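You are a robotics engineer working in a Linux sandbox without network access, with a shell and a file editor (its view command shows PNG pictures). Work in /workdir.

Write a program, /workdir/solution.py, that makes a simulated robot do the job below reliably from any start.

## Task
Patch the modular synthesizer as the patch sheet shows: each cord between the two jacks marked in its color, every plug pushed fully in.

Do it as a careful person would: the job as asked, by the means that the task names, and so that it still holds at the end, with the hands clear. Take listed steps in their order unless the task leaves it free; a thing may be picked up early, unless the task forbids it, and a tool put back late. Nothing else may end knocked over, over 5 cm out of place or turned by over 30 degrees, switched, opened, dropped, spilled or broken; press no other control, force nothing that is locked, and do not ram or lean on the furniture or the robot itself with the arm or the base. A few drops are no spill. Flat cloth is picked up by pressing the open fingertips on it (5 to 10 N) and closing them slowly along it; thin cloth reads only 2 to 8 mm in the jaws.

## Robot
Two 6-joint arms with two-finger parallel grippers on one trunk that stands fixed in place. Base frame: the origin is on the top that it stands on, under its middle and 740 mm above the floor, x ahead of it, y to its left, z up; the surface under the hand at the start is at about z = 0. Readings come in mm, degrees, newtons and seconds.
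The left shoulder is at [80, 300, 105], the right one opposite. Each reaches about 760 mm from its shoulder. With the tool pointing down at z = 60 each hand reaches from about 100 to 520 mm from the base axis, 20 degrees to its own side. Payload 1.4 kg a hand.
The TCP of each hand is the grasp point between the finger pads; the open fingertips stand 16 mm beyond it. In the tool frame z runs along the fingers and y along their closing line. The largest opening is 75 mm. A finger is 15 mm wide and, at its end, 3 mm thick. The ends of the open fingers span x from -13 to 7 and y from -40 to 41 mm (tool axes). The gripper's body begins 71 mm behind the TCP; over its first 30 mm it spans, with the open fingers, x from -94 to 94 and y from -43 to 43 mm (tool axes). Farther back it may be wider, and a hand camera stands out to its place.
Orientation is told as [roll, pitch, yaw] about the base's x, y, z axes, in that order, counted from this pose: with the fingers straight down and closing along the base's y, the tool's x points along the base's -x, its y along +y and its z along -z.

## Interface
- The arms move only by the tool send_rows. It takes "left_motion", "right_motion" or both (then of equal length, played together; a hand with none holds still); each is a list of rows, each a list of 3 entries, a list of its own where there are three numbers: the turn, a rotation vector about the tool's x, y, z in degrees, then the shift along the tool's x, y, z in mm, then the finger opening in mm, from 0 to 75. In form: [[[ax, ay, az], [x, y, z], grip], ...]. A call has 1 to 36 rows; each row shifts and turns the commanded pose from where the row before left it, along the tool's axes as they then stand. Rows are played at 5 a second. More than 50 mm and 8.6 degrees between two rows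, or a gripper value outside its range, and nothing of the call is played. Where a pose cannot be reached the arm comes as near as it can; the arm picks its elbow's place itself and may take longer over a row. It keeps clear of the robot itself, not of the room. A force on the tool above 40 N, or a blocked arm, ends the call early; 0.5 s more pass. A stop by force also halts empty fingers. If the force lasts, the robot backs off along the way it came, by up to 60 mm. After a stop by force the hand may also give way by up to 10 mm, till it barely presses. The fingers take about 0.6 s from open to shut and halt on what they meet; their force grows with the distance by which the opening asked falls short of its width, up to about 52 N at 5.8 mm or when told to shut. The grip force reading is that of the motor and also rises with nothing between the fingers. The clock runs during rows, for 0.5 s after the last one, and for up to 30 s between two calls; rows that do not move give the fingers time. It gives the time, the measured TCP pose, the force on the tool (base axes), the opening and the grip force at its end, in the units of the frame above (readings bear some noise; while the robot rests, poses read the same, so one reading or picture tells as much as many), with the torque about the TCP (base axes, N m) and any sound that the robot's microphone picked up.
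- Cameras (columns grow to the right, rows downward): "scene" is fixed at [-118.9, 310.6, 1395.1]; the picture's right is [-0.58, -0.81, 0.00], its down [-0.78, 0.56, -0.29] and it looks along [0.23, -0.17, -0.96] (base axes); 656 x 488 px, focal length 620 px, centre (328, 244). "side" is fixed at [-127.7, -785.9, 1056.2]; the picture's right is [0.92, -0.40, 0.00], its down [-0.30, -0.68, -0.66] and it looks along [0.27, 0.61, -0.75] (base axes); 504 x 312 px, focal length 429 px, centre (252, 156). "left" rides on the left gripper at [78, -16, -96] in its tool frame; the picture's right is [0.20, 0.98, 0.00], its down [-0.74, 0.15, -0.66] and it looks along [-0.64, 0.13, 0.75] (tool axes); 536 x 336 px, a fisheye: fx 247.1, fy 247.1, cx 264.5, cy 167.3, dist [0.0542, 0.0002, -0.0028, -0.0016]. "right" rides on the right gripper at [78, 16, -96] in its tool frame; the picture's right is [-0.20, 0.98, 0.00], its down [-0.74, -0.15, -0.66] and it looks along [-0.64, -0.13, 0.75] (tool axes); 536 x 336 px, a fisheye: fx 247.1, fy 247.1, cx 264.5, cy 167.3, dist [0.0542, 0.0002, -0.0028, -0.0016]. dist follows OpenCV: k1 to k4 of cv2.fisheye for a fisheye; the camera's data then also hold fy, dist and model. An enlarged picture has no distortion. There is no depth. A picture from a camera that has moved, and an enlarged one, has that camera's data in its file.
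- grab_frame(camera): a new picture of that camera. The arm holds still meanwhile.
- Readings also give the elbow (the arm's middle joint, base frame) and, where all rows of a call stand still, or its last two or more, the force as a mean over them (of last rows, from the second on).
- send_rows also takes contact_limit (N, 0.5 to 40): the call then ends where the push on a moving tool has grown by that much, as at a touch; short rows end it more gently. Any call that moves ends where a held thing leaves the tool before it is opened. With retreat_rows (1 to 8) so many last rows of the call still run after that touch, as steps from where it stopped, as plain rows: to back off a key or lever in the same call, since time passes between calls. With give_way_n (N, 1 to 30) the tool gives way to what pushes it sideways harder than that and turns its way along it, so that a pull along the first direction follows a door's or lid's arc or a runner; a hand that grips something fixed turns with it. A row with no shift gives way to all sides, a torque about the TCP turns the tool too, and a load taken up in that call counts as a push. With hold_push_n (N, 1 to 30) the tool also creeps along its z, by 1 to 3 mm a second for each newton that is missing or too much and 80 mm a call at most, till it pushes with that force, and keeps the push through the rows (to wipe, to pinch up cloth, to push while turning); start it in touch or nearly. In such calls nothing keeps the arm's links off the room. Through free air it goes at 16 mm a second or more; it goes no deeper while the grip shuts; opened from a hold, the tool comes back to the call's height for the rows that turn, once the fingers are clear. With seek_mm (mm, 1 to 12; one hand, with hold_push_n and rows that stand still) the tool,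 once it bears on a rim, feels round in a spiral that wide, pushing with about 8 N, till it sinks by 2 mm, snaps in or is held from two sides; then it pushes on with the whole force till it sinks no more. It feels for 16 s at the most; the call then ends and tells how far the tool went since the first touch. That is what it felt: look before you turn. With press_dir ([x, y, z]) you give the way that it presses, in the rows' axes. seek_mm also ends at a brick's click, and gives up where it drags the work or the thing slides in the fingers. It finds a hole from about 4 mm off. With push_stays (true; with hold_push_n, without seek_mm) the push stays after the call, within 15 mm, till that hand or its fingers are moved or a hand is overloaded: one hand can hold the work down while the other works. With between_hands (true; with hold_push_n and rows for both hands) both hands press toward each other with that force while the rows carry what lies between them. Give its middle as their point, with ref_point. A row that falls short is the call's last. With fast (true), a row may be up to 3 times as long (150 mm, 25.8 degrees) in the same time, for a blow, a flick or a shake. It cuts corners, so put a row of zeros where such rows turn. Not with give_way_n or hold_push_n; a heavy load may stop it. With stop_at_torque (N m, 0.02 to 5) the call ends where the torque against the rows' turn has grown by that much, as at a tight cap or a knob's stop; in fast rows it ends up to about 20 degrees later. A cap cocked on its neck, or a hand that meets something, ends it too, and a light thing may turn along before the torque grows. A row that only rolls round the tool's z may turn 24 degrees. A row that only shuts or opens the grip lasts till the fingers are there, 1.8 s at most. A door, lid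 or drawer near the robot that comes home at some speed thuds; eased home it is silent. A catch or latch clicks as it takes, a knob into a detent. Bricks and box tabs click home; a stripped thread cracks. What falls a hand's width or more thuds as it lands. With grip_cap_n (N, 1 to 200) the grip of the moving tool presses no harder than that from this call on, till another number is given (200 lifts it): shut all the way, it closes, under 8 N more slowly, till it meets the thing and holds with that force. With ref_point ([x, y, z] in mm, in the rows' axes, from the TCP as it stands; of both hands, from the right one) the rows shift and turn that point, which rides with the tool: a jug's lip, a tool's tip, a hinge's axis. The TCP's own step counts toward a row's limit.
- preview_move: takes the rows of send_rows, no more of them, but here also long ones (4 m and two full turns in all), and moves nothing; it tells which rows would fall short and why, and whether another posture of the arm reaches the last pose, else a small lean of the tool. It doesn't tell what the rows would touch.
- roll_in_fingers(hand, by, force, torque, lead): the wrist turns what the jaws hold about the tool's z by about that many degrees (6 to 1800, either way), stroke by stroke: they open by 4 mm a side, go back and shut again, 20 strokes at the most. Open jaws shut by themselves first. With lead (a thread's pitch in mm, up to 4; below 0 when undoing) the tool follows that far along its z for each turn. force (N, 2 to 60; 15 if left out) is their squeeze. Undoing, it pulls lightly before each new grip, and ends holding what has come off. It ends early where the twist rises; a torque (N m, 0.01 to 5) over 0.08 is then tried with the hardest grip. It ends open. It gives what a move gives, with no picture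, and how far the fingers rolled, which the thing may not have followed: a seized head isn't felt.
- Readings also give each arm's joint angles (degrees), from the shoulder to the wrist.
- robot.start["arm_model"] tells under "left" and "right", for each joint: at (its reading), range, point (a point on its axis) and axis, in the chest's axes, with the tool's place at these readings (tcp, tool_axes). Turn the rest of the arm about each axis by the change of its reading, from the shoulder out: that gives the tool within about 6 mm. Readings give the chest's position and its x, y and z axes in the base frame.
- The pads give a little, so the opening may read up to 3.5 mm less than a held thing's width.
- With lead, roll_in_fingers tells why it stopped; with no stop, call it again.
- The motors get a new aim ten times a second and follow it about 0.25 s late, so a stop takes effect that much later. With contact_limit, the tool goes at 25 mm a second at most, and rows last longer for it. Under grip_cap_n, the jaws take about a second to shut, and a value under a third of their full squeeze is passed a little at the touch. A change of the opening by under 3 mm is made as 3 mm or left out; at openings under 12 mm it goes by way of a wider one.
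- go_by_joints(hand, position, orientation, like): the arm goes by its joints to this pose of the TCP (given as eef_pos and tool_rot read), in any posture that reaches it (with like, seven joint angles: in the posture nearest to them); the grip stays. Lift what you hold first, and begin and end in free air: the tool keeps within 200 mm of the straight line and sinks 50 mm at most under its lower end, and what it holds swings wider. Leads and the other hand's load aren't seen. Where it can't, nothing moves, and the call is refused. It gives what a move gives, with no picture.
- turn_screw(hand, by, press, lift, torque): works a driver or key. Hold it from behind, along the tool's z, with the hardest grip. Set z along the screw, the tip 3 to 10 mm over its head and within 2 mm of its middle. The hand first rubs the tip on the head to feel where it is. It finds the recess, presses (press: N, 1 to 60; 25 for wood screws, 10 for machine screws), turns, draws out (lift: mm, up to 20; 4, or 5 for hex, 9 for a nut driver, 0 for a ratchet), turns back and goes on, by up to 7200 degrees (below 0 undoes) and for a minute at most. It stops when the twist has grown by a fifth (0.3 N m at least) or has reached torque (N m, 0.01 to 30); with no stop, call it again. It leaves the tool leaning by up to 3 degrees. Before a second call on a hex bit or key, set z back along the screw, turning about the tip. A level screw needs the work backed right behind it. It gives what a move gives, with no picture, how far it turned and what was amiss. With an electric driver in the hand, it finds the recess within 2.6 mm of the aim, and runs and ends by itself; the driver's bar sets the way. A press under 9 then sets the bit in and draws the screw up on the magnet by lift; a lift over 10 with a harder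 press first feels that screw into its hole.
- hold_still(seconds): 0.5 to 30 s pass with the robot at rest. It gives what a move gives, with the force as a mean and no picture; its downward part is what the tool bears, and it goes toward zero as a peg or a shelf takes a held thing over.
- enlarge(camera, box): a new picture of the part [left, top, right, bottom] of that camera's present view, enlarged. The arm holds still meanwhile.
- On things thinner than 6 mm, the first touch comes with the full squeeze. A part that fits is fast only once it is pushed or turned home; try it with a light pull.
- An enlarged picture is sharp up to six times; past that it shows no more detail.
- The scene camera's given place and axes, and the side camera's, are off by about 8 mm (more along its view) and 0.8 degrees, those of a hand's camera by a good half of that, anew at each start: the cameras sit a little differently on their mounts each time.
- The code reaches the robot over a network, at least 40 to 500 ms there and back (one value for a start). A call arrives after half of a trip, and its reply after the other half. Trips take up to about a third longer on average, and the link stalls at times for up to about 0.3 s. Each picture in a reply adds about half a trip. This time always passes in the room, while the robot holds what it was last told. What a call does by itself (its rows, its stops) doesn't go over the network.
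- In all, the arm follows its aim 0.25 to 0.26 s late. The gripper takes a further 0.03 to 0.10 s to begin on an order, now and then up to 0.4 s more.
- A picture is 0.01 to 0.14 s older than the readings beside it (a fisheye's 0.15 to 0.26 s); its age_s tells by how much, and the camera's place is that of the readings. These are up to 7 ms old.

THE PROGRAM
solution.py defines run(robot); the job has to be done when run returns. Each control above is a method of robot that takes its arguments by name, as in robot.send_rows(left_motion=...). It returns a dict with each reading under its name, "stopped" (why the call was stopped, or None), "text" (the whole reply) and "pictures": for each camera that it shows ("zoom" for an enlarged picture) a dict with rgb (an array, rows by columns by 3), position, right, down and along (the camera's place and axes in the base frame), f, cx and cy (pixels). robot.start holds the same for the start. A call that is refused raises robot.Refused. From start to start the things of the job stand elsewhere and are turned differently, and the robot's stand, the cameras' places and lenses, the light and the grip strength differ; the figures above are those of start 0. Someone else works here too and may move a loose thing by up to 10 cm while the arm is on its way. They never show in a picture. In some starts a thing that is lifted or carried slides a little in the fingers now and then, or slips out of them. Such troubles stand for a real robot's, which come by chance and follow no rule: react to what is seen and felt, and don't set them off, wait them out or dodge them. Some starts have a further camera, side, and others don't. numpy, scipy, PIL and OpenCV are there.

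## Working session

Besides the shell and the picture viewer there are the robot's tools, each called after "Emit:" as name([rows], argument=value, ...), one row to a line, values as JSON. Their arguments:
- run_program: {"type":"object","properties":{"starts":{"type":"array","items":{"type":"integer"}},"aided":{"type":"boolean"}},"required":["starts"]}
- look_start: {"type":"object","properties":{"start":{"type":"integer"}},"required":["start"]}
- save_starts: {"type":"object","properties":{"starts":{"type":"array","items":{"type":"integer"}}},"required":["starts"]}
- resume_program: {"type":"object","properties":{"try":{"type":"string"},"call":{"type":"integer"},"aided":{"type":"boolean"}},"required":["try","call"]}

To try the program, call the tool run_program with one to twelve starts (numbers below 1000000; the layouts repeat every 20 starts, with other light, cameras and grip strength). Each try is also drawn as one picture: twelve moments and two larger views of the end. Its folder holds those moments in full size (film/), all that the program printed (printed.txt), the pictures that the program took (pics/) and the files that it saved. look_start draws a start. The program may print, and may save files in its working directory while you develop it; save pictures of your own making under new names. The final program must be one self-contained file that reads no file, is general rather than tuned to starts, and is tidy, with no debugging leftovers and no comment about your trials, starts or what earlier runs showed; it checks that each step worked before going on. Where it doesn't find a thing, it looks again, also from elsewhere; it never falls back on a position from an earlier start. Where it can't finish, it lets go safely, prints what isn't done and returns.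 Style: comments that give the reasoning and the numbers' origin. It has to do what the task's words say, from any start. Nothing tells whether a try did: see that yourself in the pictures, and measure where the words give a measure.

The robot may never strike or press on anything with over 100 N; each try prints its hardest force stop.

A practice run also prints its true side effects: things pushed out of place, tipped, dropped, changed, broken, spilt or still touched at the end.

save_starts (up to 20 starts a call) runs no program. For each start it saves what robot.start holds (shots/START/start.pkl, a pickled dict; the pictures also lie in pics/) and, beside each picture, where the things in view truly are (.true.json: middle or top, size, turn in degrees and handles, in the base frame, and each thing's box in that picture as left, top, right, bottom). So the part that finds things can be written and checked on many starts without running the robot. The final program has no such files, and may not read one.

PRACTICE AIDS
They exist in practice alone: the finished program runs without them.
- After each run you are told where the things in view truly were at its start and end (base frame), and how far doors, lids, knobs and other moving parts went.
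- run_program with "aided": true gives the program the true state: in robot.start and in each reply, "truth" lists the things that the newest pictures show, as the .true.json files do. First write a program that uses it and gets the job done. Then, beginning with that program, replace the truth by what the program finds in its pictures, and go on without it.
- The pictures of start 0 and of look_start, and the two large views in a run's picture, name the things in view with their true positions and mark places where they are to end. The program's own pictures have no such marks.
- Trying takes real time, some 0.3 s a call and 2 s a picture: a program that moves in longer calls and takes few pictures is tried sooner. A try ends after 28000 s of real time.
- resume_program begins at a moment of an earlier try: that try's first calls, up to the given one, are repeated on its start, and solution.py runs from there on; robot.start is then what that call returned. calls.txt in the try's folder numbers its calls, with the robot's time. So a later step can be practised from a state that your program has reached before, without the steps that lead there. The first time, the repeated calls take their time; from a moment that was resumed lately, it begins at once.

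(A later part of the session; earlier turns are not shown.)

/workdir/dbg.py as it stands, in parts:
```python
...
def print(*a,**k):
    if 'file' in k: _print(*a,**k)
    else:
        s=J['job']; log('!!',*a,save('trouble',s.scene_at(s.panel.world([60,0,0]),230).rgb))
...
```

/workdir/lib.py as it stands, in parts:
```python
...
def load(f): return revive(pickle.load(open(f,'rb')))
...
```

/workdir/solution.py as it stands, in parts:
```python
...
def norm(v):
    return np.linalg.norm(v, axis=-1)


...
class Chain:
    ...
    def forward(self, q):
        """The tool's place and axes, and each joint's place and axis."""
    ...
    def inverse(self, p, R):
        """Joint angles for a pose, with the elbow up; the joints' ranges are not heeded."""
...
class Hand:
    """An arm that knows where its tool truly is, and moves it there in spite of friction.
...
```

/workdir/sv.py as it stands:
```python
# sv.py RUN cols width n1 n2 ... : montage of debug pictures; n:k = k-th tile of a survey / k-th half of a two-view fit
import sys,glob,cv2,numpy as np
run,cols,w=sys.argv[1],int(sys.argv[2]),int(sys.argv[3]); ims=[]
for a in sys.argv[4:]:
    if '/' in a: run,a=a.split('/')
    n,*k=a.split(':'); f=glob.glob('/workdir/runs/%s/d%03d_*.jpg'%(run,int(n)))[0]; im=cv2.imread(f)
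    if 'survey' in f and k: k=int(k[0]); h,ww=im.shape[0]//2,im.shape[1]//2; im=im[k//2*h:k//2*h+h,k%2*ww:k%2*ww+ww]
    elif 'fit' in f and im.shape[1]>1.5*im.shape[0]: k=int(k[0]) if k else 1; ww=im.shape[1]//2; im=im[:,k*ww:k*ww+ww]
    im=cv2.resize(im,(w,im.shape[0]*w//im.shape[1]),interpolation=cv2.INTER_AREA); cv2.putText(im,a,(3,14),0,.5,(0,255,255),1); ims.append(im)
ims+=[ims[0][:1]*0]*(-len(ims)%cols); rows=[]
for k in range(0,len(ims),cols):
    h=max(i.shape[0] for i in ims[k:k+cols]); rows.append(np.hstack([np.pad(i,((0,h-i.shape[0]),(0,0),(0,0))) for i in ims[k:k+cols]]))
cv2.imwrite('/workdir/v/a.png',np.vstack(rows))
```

View /workdir/v/a.png

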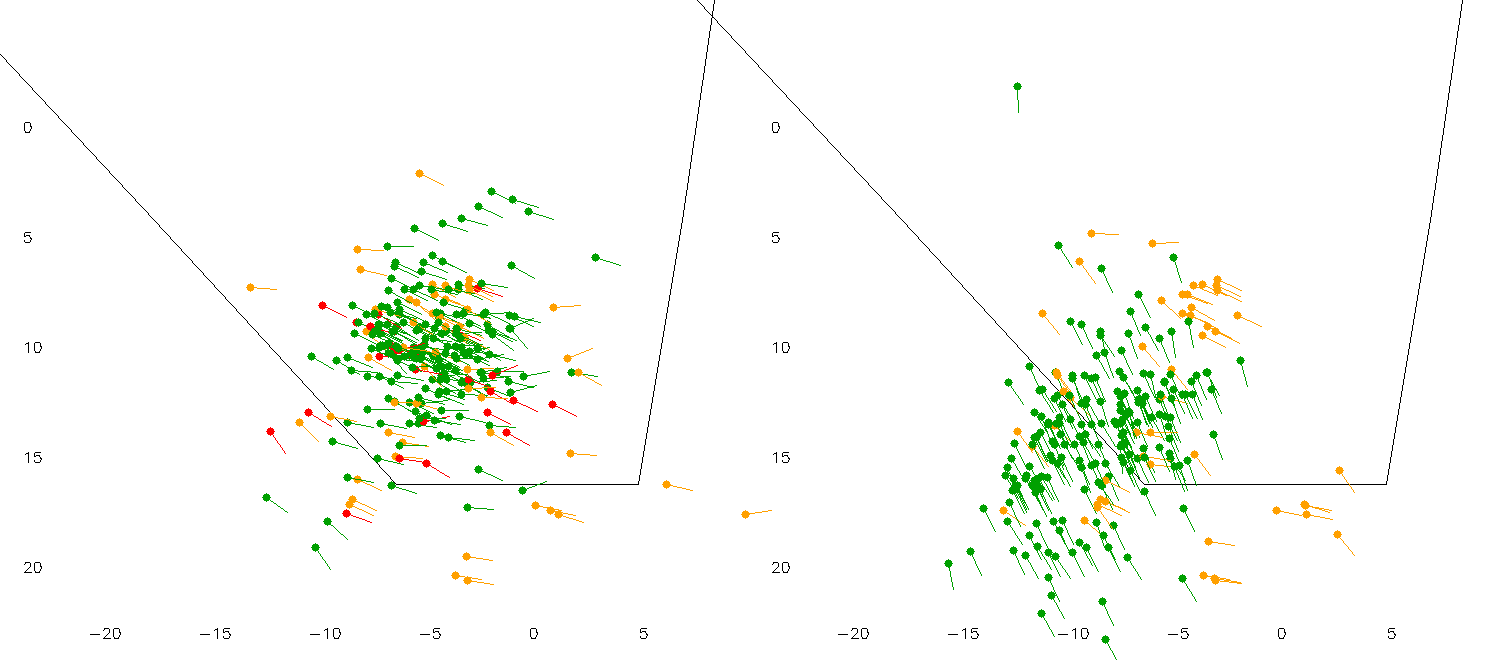

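```bash
cd /workdir; awk '$1>=3420 && $1<=3510' runs/026_start510/log.txt | cut -c1-250; awk '$2>=3435 && $2<=3475' runs/026_start510/calls.txt | tr '\n' ';'; echo; grep -h TEXT runs/026_start5{00,16}/log.txt | grep -v "left the" | cut -c1-250; python3 sv.py 026_start510 4 380 215 216 220:2 53 54 58 59 152
```

```text
3425    settle [-0.3 -1.  -1. ]
3427    t10.5
3431    pushed 14 n2 18.5 
3432    in az 210
3435    settle [ 0.8 -0.1 -0.3]
3449    heard  pop
3450    pushed 33.5 n6 -42.8 snap
3454    no bearings
3454    back None 216
3454    SEATED 6
3466  inspect 6
3480    back None 217
3502    back None 218
3507    back None 219
3507   GONE 6
3507 SURVEY 220 4/4 p[ 23 -76   7] az148 r-16 z8 p[  65 -218  -45] az191 r2 z8 real 3864
3507  pick l 
1791 3435.2 s send_rows;1792 3438.4 s send_rows;1793 3439.8 s send_rows;1794 3442.2 s send_rows;1795 3443.7 s send_rows;1796 3445.1 s send_rows;1797 3447.0 s send_rows;1798 3448.7 s send_rows;1799 3450.5 s send_rows;1800 3452.3 s send_rows;1801 3454.3 s send_rows;1802 3454.6 s grab_frame;1803 3455.2 s enlarge;1804 3463.4 s send_rows;1805 3464.8 s send_rows;1806 3465.8 s go_by_joints;1807 3466.1 s enlarge;1808 3466.8 s enlarge;1809 3467.3 s enlarge;1810 3467.7 s enlarge;1811 3468.2 s enlarge;1812 3468.8 s preview_move;1813 3471.6 s send_rows;
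 314 TEXT ['stops so far: 1, the hardest at 40 N', 'stopped in row 3 (right hand): the force on the tool passed its limit at 40 N (the readings are from after the stop); the commanded pose is now the measured one']
 592 TEXT ['stops so far: 2, the hardest at 40 N', 'stopped in row 3 (left hand): the force on the tool passed its limit at 40 N (the readings are from after the stop); the commanded pose is now the measured one']
 903 TEXT ['stops so far: 3, the hardest at 40 N', 'stopped in row 6 (left hand): the arm was blocked (hand on something outside); the commanded pose is now the measured one']
2845 TEXT ['stops so far: 4, the hardest at 40 N', 'stopped in row 1 (right hand): the force on the tool passed its limit at 40 N (the readings are from after the stop); the commanded pose is now the measured one']
3533 TEXT ["right hand out of reach, approached as far as the arm can: row 1 (row 1: the arm can't take that pose from this posture; short by 0.0 mm and 3.0 degrees)", 'stops so far: 4, the hardest at 40 N']
1413 TEXT ['stops so far: 1, the hardest at 40 N', 'stopped in row 3 (left hand): the force on the tool passed its limit at 40 N (the readings are from after the stop); the commanded pose is now the measured one']
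```

View /workdir/v/a.png

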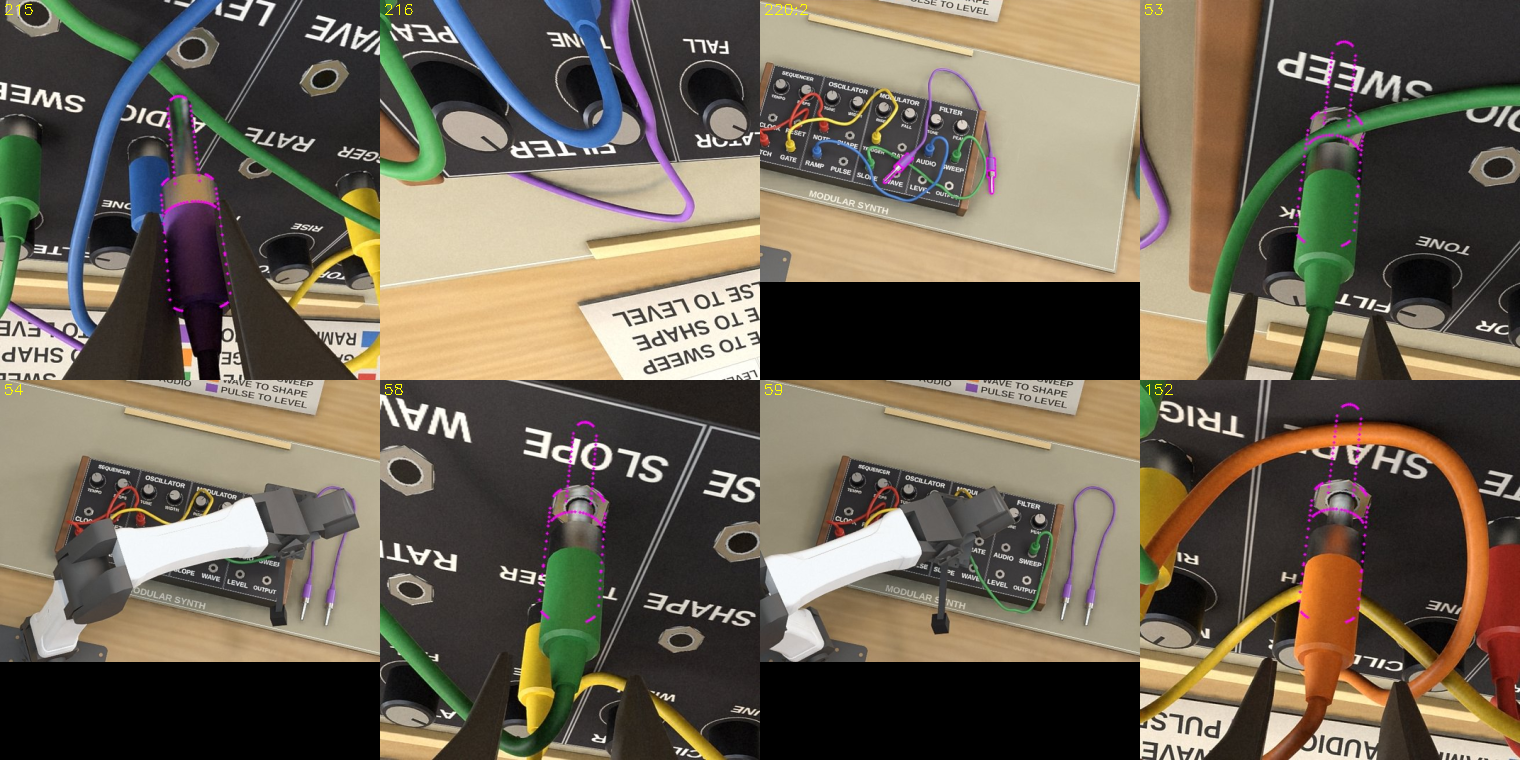

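```bash
cd /workdir/runs/026_start510; python3 - <<'E'
import glob,json,re,numpy as np
np.set_printoptions(precision=2,suppress=True)
fs=sorted(glob.glob('pics/*.json'),key=lambda f:int(re.findall(r'/(\d+)',f)[0]))
print(len(fs),fs[:3],fs[-3:])
print(open(fs[-30]).read()[:600])
E
cat ../../m/a_geom.py | sed -n 1,165p
```

```text
468 ['pics/000_left.json', 'pics/000_scene.json', 'pics/000_side.json'] ['pics/2091_right.json', 'pics/2092_zoom.json', 'pics/2093_zoom.json']
{"position": [71.9, 123.9, 261.3], "right": [0.3485, 0.9293, -0.1221], "down": [0.3627, -0.0135, 0.9318], "along": [0.8642, -0.3691, -0.3418], "f": 1449.5, "cx": 376.4, "cy": 896.0, "age_s": 0.203}
"""Patch a modular synthesizer as its patch sheet shows.

The fixed camera finds the synthesizer, the sheet and the plugs. The arms' readings are off by
centimetres, so each hand first learns its own errors from pictures of the front panel. A plug is
picked off the mat with a light pinch, swung upright between the pads against the synthesizer's
back wall, measured in the hand camera, set into its jack and pushed until it snaps home.
A plug that is too far from its jack, or lies the wrong way round, is first laid down nearer.

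Lengths are in mm, angles in degrees, forces in N. "The world" is the base frame as the fixed
camera sees it.
"""
import copy
import functools
import itertools
import re
from dataclasses import dataclass

import cv2
import numpy as np
from scipy.optimize import least_squares
from scipy.spatial.transform import Rotation

UP = np.array([0.0, 0.0, 1.0])
TOOL_DOWN = np.diag([-1.0, 1.0, -1.0])  # the tool's axes at orientation [0, 0, 0]


class Trouble(Exception):
    """A step did not work; the caller looks again and tries anew."""


class Unreachable(Trouble):
    """A pose lies outside the joints' range."""


# ---------------------------------------------------------------------------------- geometry

def norm(v):
    return np.linalg.norm(v, axis=-1)


def unit(v):
    v = np.asarray(v, float)
    return v / (norm(v)[..., None] + 1e-12)


def turn(vector):
    """Rotation matrix of a rotation vector."""
    return cv2.Rodrigues(np.radians(np.asarray(vector, float)))[0]


def turn_vector(matrix):
    return Rotation.from_matrix(matrix).as_rotvec(degrees=True)


def heading(azimuth, rise=0.0):
    """Unit vectors from their azimuth and their angle above the horizontal."""
    a, r = np.broadcast_arrays(np.radians(azimuth), np.radians(rise))
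    return np.stack([np.cos(a) * np.cos(r), np.sin(a) * np.cos(r), np.sin(r)], -1)


def azimuth_of(v):
    return np.degrees(np.arctan2(v[1], v[0]))


def wrapped(angle):
    return (angle + 180) % 360 - 180


def to_segment(points, a, b):
    """Distance of points from the segment a-b."""
    t = np.clip((points - a) @ (b - a) / ((b - a) @ (b - a) + 1e-9), 0, 1)
    return norm(points - a - t[..., None] * (b - a))


def to_box(points, low, high):
    """Distance of points from a box, negative inside."""
    d = np.maximum(np.subtract(low, points), points - high)
    return norm(np.maximum(d, 0)) + np.minimum(d.max(-1), 0)


def grid(x0, x1, y0, y1, z, per_mm):
    """Points of a level rectangle, laid out like a picture from above: x up, y to the left."""
    x, y = np.meshgrid(x1 - np.arange((x1 - x0) * per_mm) / per_mm,
                       y1 - np.arange((y1 - y0) * per_mm) / per_mm, indexing='ij')
    return np.stack([x, y, np.full_like(x, z)], -1)


def fine_peak(score, row, column):
    """(column, row) of a peak to a fraction of a pixel, by a parabola through its neighbours."""
    def shift(left, middle, right):
        return 0.5 * (left - right) / min(left - 2 * middle + right, -1e-9)
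    return np.array([column + shift(*score[row, column - 1:column + 2]),
                     row + shift(*score[row - 1:row + 2, column])])


class View:
    """A picture with the camera that took it; the columns of R are right, down and along."""

    def __init__(self, picture):
        self.rgb = picture['rgb']
        self.p = np.array(picture['position'], float)
        axes = np.stack([picture['right'], picture['down'], picture['along']], 1)
        self.R = Rotation.from_matrix(axes).as_matrix()
        self.f = picture['f']
        self.centre = np.array([picture['cx'], picture['cy']])
        self.fisheye = np.array(picture['dist']) if picture.get('model') == 'fisheye' else None
        self.size = np.array(self.rgb.shape[1::-1])
        self.maps = {}  # what has been worked out from the picture

    def placed(self, p, R):
        view = copy.copy(self)
        view.p, view.R = p, R
        return view

    def moved(self, change):
        """The same picture with the camera shifted by change[:3] and turned by change[3:]."""
        return self.placed(self.p + change[:3], turn(change[3:6]) @ self.R)

    def _bent(self, angle):
        return angle * np.polyval(np.r_[self.fisheye[::-1], 1], angle * angle)

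    def pixel(self, points):
        d = (np.asarray(points, float) - self.p) @ self.R
        if self.fisheye is None:
            return self.centre + self.f * d[..., :2] / np.maximum(d[..., 2:], 1e-3)
        r = norm(d[..., :2]) + 1e-9
        angle = np.minimum(np.arctan2(r, d[..., 2]), 1.6)
        return self.centre + self.f * d[..., :2] * (self._bent(angle) / r)[..., None]

    def ray(self, pixels):
        m = (np.asarray(pixels, float) - self.centre) / self.f
        if self.fisheye is None:
            return np.concatenate([m, np.ones_like(m[..., :1])], -1) @ self.R.T
        r, table = norm(m)[..., None] + 1e-9, np.linspace(0, 1.6, 400)
        angle = np.interp(r, self._bent(table), table)
        return np.concatenate([m * np.sin(angle) / r, np.cos(angle)], -1) @ self.R.T

    def at_height(self, pixels, z):
        d = self.ray(pixels)
        return self.p + d * ((z - self.p[2]) / np.minimum(d[..., 2], -1e-3))[..., None]

    def sees(self, points, margin=0):
        uv = self.pixel(points)
        return ((uv > margin) & (uv < self.size - 1 - margin)).all(-1)

    def sample(self, image, points):
        """What an image of this view holds where the points (rows by columns by 3) appear."""
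        uv = self.pixel(points).astype(np.float32)
        return cv2.remap(image, uv[..., 0], uv[..., 1], cv2.INTER_LINEAR)

    def box_round(self, point, radius, square):
        """A box for enlarge that shows so many mm to each side of the point, if it can."""
        half = np.full(2, self.f * radius / norm(point - self.p))
        if not square:
            half[0] *= self.size[0] / self.size[1]
        half = half * min(1, (self.size / 2 / half).min())
        middle = np.clip(self.pixel(point), half, self.size - half)
        return [int(v) for v in np.r_[middle - half, middle + half]]

    @property
    def whiteness(self):
        """The weakest colour channel: print and metal are bright in it, coloured cords dark."""
        return self.rgb.min(2).astype(np.float32)
```

```bash
cd /workdir; cat > jj.py <<'E'
import glob,json,re,sys,pickle,numpy as np
np.set_printoptions(precision=1,suppress=True,linewidth=200)
src=open('solution.py').read().split('# ---------------- development only')[0]; exec(src)
run,a,b=sys.argv[1],int(sys.argv[2]),int(sys.argv[3])
st=pickle.load(open(sorted(glob.glob('shots/*/start.pkl'))[0],'rb'))
class Rb:
    start=st; Refused=Exception
    def go_by_joints(s,**k): raise Exception()
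H={s:Hand(Rb(),s) for s in('left','right')}
print(H['right'].chain.range.T)
for f in sorted(glob.glob('runs/%s/pics/*.json'%run),key=lambda f:int(re.findall(r'pics/(\d+)',f)[0])):
    n=int(re.findall(r'pics/(\d+)',f)[0]); side=f.split('_')[-1][:-5]
    if a<=n<=b and side in H:
        d=json.load(open(f)); h=H[side]; Rc=np.stack([d['right'],d['down'],d['along']],1); R=Rc@h.mount_R.T; p=np.array(d['position'])-R@h.mount_p
        R=Rotation.from_matrix(R).as_matrix(); q=h.chain.inverse(p,R)
        print(n,side,p,'z',R[:,2].round(2)*100,'q',q,'err',norm(h.chain.forward(q)[0]-p).round(1))
E
python3 jj.py 026_start510 1740 1830; awk '$1>=1775 && $1<=1793' runs/026_start510/calls.txt | tr '\n' ';'; python3 - <<'E'
import glob,re
fs=sorted(int(re.findall(r'pics/(\d+)',f)[0]) for f in glob.glob('/workdir/runs/026_start510/pics/*right.json')); print(fs[-14:])
E
```

```text
[[-148.  -88.   28.  -88.    2. -118.]
 [ 173.  118.  175.   88.  178.  118.]]
1759 left [282.1  19.  120.5] z [ 52.  -1. -85.] q [ 58.2   7.3  99.1  55.3 115.8  53.4] err 0.0
1788 left [281.9  15.7 122.4] z [ 60.  -1. -80.] q [ 60.8   5.5 102.   51.8 121.1  55.1] err 0.0
1775 3408.4 s send_rows;1776 3409.8 s send_rows;1777 3411.2 s send_rows;1778 3412.7 s send_rows;1779 3414.7 s send_rows;1780 3416.1 s send_rows;1781 3419.1 s send_rows;1782 3420.5 s send_rows;1783 3421.9 s send_rows;1784 3423.3 s send_rows;1785 3424.8 s send_rows;1786 3426.8 s send_rows;1787 3428.8 s send_rows;1788 3430.6 s send_rows;1789 3432.4 s send_rows;1790 3433.8 s send_rows;1791 3435.2 s send_rows;1792 3438.4 s send_rows;1793 3439.8 s send_rows;[43, 46, 48, 51, 110, 181, 851, 884, 934, 1846, 1875, 1889, 2033, 2091]
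```

```bash
cd /workdir; python3 jj.py 026_start510 1830 1900; python3 - <<'E'
import glob,re
fs=sorted((int(re.findall(r'pics/(\d+)',f)[0]),f.split('_')[-1][:-5]) for f in glob.glob('/workdir/runs/026_start510/pics/*.json')); print([f for f in fs if 1840<f[0]<1900])
E
```

```text
[[-148.  -88.   28.  -88.    2. -118.]
 [ 173.  118.  175.   88.  178.  118.]]
1846 right [233.1  10.6 142.8] z [ 39.  20. -90.] q [ 63.9   6.2  94.6  57.7 105.   35. ] err 0.0
1875 right [260.3  56.2 273.2] z [ 59.  59. -55.] q [ 63.7  -6.5  93.4  38.  105.7  33.7] err 0.0
1889 right [167.4 -34.2 213.9] z [ 45.  25. -86.] q [ 74.8  -8.3  93.4  72.  111.9  43.4] err 0.0
1899 left [178.9  76.9 215.7] z [ 41. -27. -87.] q [ 67.1 -15.9  98.8  72.  106.   33.1] err 0.0
[(1846, 'right'), (1847, 'zoom'), (1875, 'right'), (1876, 'zoom'), (1880, 'zoom'), (1881, 'zoom'), (1882, 'zoom'), (1883, 'zoom'), (1884, 'zoom'), (1889, 'right'), (1890, 'zoom'), (1899, 'left')]
```

```bash
cd /workdir; awk '$2>=1468 && $2<=1500' runs/026_start507/calls.txt | tr '\n' ';'; echo; grep -c . runs/026_start507/calls.txt; tail -3 runs/026_start507/log.txt | cut -c1-400; python3 sv.py 026_start507 2 700 74 80; grep -i refus runs/026_start*/calls.txt | head -3
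```

```text
718 1469.8 s send_rows;719 1470.2 s enlarge;720 1472.0 s send_rows;721 1478.6 s send_rows;722 1483.7 s send_rows;723 1486.8 s send_rows;724 1488.6 s send_rows;725 1489.5 s enlarge;726 1490.8 s send_rows;727 1491.5 s enlarge;728 1492.9 s send_rows;729 1493.7 s enlarge;730 1495.1 s send_rows;731 1495.9 s enlarge;732 1497.2 s send_rows;733 1498.0 s enlarge;734 1499.4 s send_rows;
845
1614 !! While clearing the hands: the left arm stopped (fell short). 133
1614 !! Not done: blue in front jack 3, blue in back jack 7, purple in front jack 4, purple in front jack 7, green in front jack 5, green in back jack 8, orange in front jack 6, orange in back jack 4. 134
1614 END seated 4 previews 26 real 2075
```

View /workdir/v/a.png

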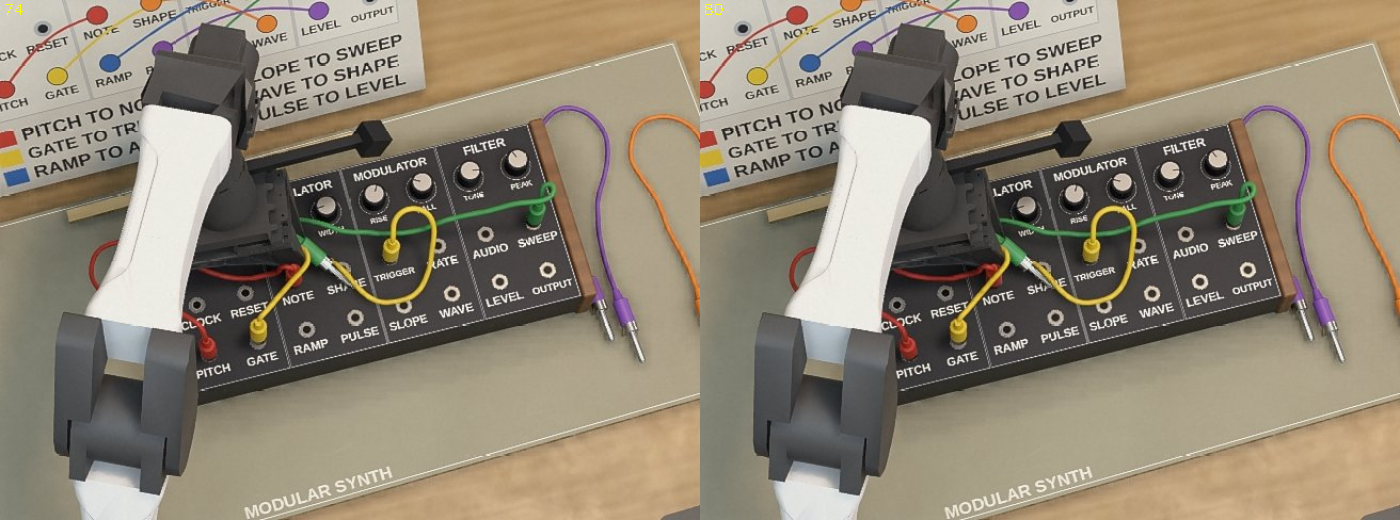

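```bash
cd /workdir; python3 sv.py 026_start510 3 520 85:2 85:1 90 98:2 100:0 100:1 115:0 115:1 126:1 135:0 145:1 154:1
```

```text
(no output)
```

View /workdir/v/a.png

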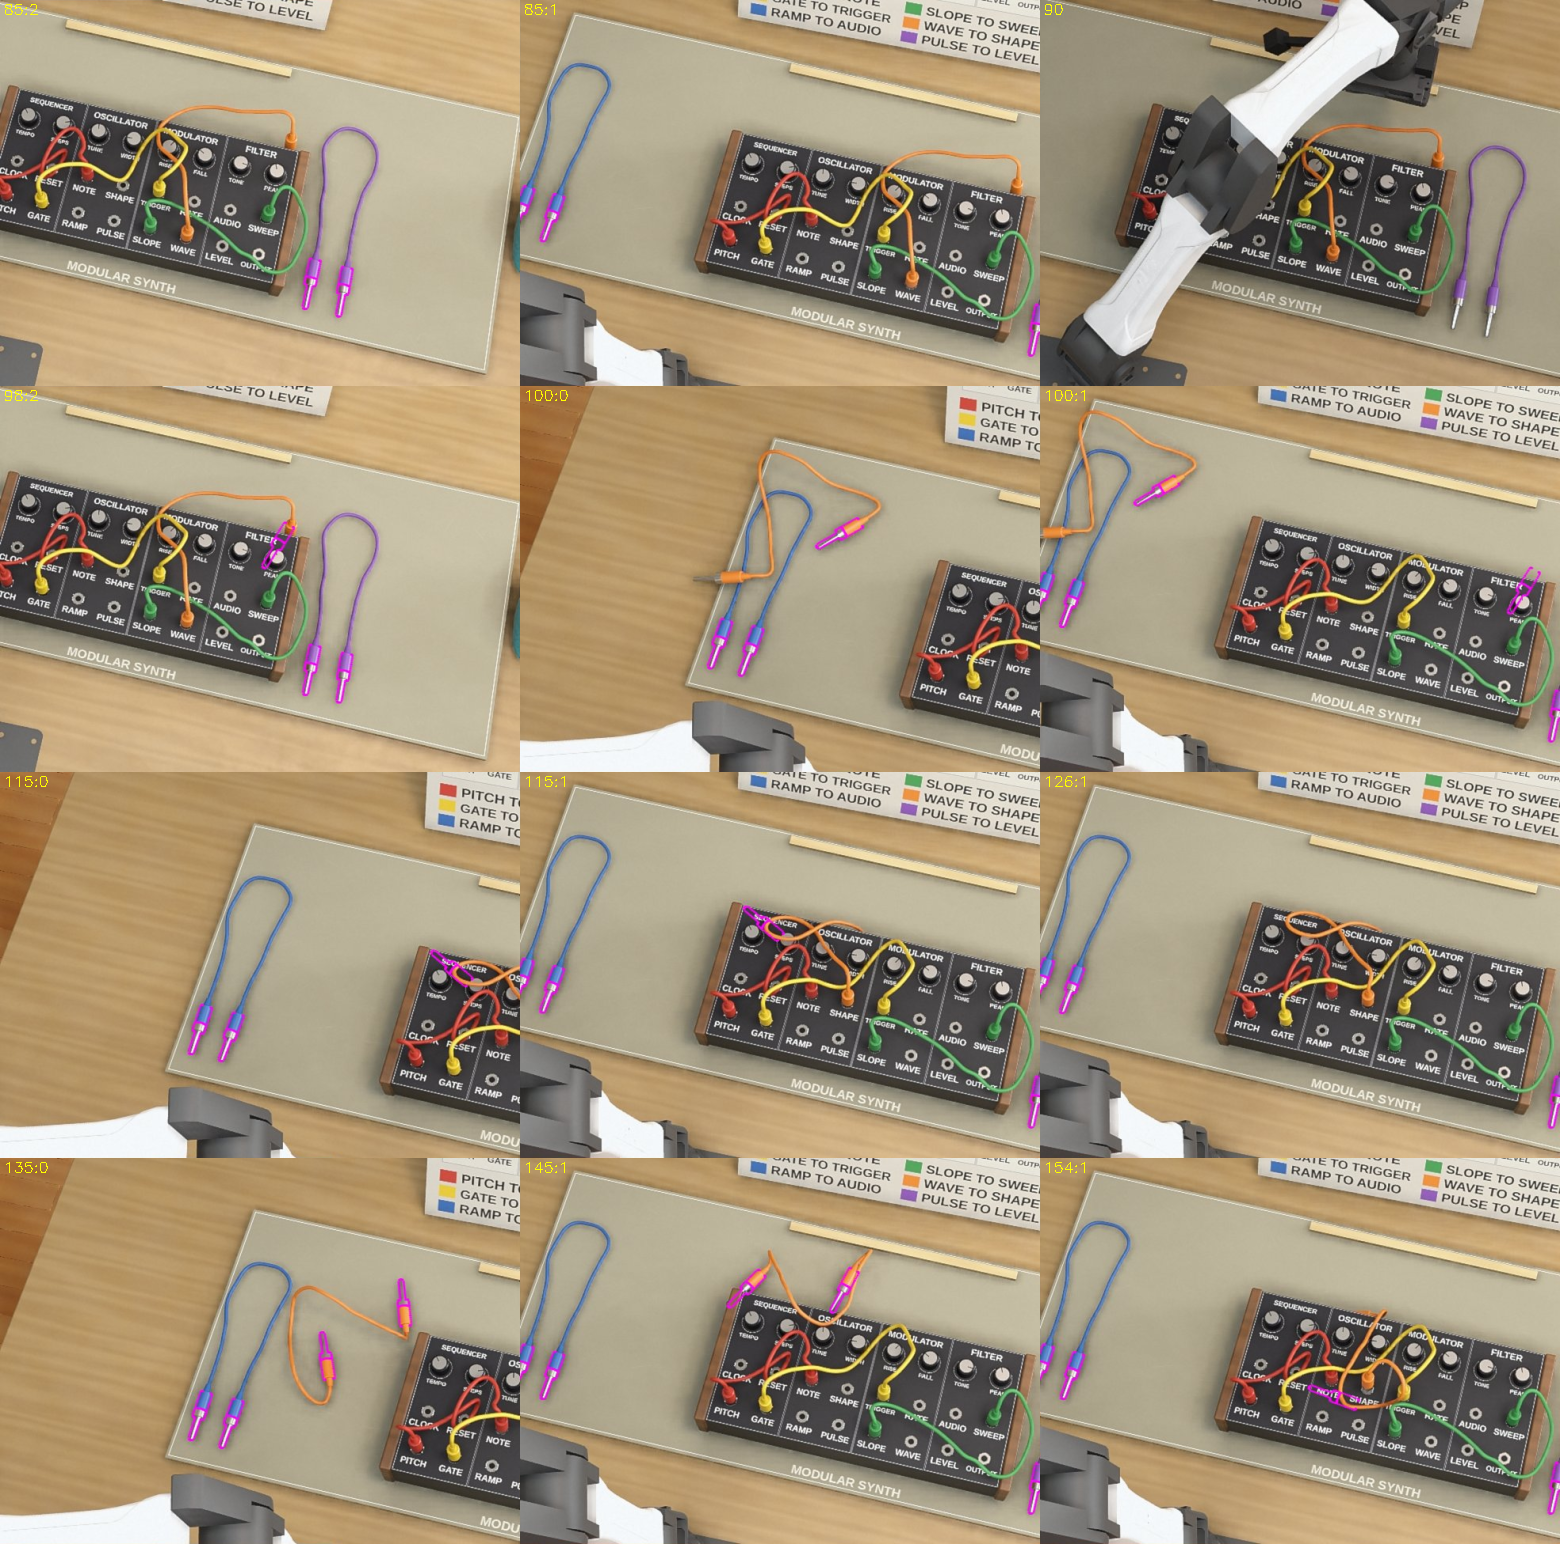

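```bash
cd /workdir; awk '($1>=1742 && $1<=1856) || ($1>=2106 && $1<=2215)|| ($1>=2676 && $1<=3040)' runs/026_start510/log.txt | cut -c1-230; python3 sv.py 026_start510 4 390 86 87:0 87:1 92 93 94:1 118 121 122:1 155:1 162:1 168:1
```

```text
1742 SURVEY 85 4/5 real 1991
1760   close 86 o[130 -16   8] az98 r-2 z-6 o[131 -46   7] az206 r-0 z-4 o[196 -58 -45] az104 r-2 z-1
1760  pick l 
1774      fit 87 o[177 -62 -42] az100 r-1 s0.02 [-13, -21]
1774   close 88
1774   close 89
1774 !! Trying again: the orange plug is not as it was seen. 90
1787 SURVEY 91 4/5 real 2023
1806   close 92 o[128 -15   8] az92 r-6 z-6
1811   close 93 o[ 198 -188  -46] az162 r1 z6 o[ 137 -158    7] az161 r-8 z5 o[227 -36 -45] az127 r7 z-3
1811  pick r 
1840      fit 94 o[ 192 -178  -52] az155 r-7 s0.09 [-31, -11]
1840   close 95 o[ 158 -160  -45] az45 r-5 z-5 o[ 169 -159  -45] az205 r8 z-5 o[ 171 -155  -45] az33 r-5 z-3
1840   close 96 o[ 159 -171  -45] az299 r-1 z-5 o[ 155 -171  -45] az360 r5 z-5
1840 !! Trying again: the orange plug is not as it was seen. 97
1854 SURVEY 98 5/5 o[ 137 -158    7] az161 r-8 z5 real 2064
1854  DRAW OUT orange
1854  reach 5
2106 SURVEY 115 5/5 o[112 131   7] az60 r-9 z0 real 2339
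2106 !! Trying again: a orange plug cannot be reached. 116
2106 SURVEY 117 4/5 real 2356
2134   close 118 o[124  84   7] az138 r-0 z-4 o[121 132   7] az117 r-7 z-2 o[122 119   7] az263 r5 z-6 o[122 118   8] az102 r-1 z0
2134 !! Trying again: a orange plug cannot be reached. 119
2147 SURVEY 120 4/5 real 2380
2164   close 121 o[126  88   7] az144 r3 z-5 o[121 132   7] az115 r-6 z-0 o[80 12  7] az356 r-3 z0
2164  pick r 
2197      fit 122 o[76 13  7] az341 r-5 s0.13 [-25, -20]
2197   close 123 o[151  59 -45] az267 r0 z-3 o[68 41  7] az242 r10 z-4
2197   close 124 o[149  68 -45] az307 r-11 z-4
2197 !! Trying again: the orange plug is not as it was seen. 125
2214 SURVEY 126 4/5 real 2427
2214  DRAW OUT orange
2214  reach 11
2676 SURVEY 154 5/5 o[23 40  7] az82 r-3 z-0 real 2962
2676  pick l 
2700      fit 155 o[22 36 16] az75 r-24 s0.21 [-3, -16]
2700   close 156 o[24 38  7] az86 r7 z0
2700   close 157 o[43 45  7] az154 r3 z-3
2700 !! Trying again: the orange plug is not as it was seen. 158
2717 SURVEY 159 5/5 o[19 39  7] az221 r-2 z-1 real 2997
2717  DRAW OUT orange
2717  reach 11
2734    back 12.75 160
2745    settle [-4.2  1.5 -0.2]
2754    took l [-4  6] 0,0 a68 s0.00 az 202 w12.6
2768  lay left o[160 300 -45] az180 r0
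2790 SURVEY 161 6/6 o[167 333 -45] az267 r4 z8 o[ 68 326 -45] az32 r-1 z8 real 3083
2790  pick l 
2810      fit 162 o[167 331 -41] az270 r-6 s0.29 [1, 1]
2810   close 163 o[170 367 -45] az295 r6 z-6 o[166 331 -45] az268 r-5 z2
2810   close 164 o[167 332 -45] az271 r-4 z1 o[167 332 -45] az88 r0 z-5
2816      fit 165 o[172 334 -41] az268 r-6 s0.12 [0]
2825 TEXT ['stopped in row 4 (left hand): the held thing left the tool; the commanded pose is now the measured one']
2828 !! Trying again: the left arm stopped (stopped in row 4 (left hand): the held thing left the tool; the commanded pose is now the measured one). 166
2840 SURVEY 167 6/6 o[ 68 327 -45] az29 r-1 z7 o[183 336 -45] az269 r-2 z6 real 3126
2840  pick l 
2860      fit 168 o[182 335 -42] az270 r-4 s0.25 [5, 1]
2865      fit 169 o[177 331 -41] az277 r-3 s0.13 [0]
2875 TEXT ['stopped in row 4 (left hand): the held thing left the tool; the commanded pose is now the measured one']
2878 !! Trying again: the left arm stopped (stopped in row 4 (left hand): the held thing left the tool; the commanded pose is now the measured one). 170
2890 SURVEY 171 6/6 o[ 69 328 -45] az30 r-1 z7 o[178 332 -45] az289 r-4 z7 real 3167
2890  pick l 
2909      fit 172 o[177 330 -43] az290 r-4 s0.27 [-1, -5]
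2909   close 173 o[175 326 -45] az347 r-4 z-1 o[183 323 -45] az134 r7 z2
2909   close 174 o[186 322 -45] az139 r-6 z-3 o[186 321 -45] az291 r-0 z-2
2909 !! Trying again: the orange plug is not as it was seen. 175
2920 SURVEY 176 6/6 o[ 69 328 -45] az30 r-1 z7 o[183 323 -45] az134 r7 z2 real 3190
2920  pick l 
2943      fit 177 o[181 329 -53] az116 r45 s0.22 [-14, -3]
2943   close 178 o[177 333 -45] az291 r-2 z10
2943   close 179 o[179 333 -45] az290 r-8 z11
2943 !! Trying again: the orange plug is not as it was seen. 180
2956 SURVEY 181 6/6 o[179 333 -45] az290 r-8 z11 o[ 69 328 -45] az30 r-2 z7 real 3212
2956  pick l 
2975      fit 182 o[178 330 -45] az292 r-5 s0.30 [-2, 2]
2975   close 183 o[177 327 -45] az343 r3 z-4 o[185 322 -45] az146 r-8 z-4 o[175 366 -45] az290 r8 z-6
2975   close 184 o[177 330 -45] az293 r-5 z2 o[177 330 -45] az117 r-2 z-3 o[180 356 -45] az69 r7 z-5
2980      fit 185 o[178 330 -43] az290 r-3 s0.31 [8]
2990      held 186 [-8  9] -2,0 a24 s0.16 w15.7 a27 
2996 !! Trying again: the orange plug was not taken as it should be. 187
3006 SURVEY 188 6/6 o[ 70 329 -45] az31 r-0 z7 o[178 336 -45] az288 r-3 z7 real 3262
3006  pick l 
3026      fit 189 o[177 333 -43] az291 r-3 s0.28 [-5, -1]
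3026   close 190 o[174 330 -45] az350 r-8 z-3
3026   close 191 o[177 333 -45] az286 r-7 z5 o[176 334 -45] az125 r-1 z0
3026 !! Trying again: the orange plug is not as it was seen. 192
3037 SURVEY 193 6/6 b[  9 386 -45] az180 r3 z10 b[ 10 425 -45] az181 r-0 z8 real 3283
3037  pick l 
```

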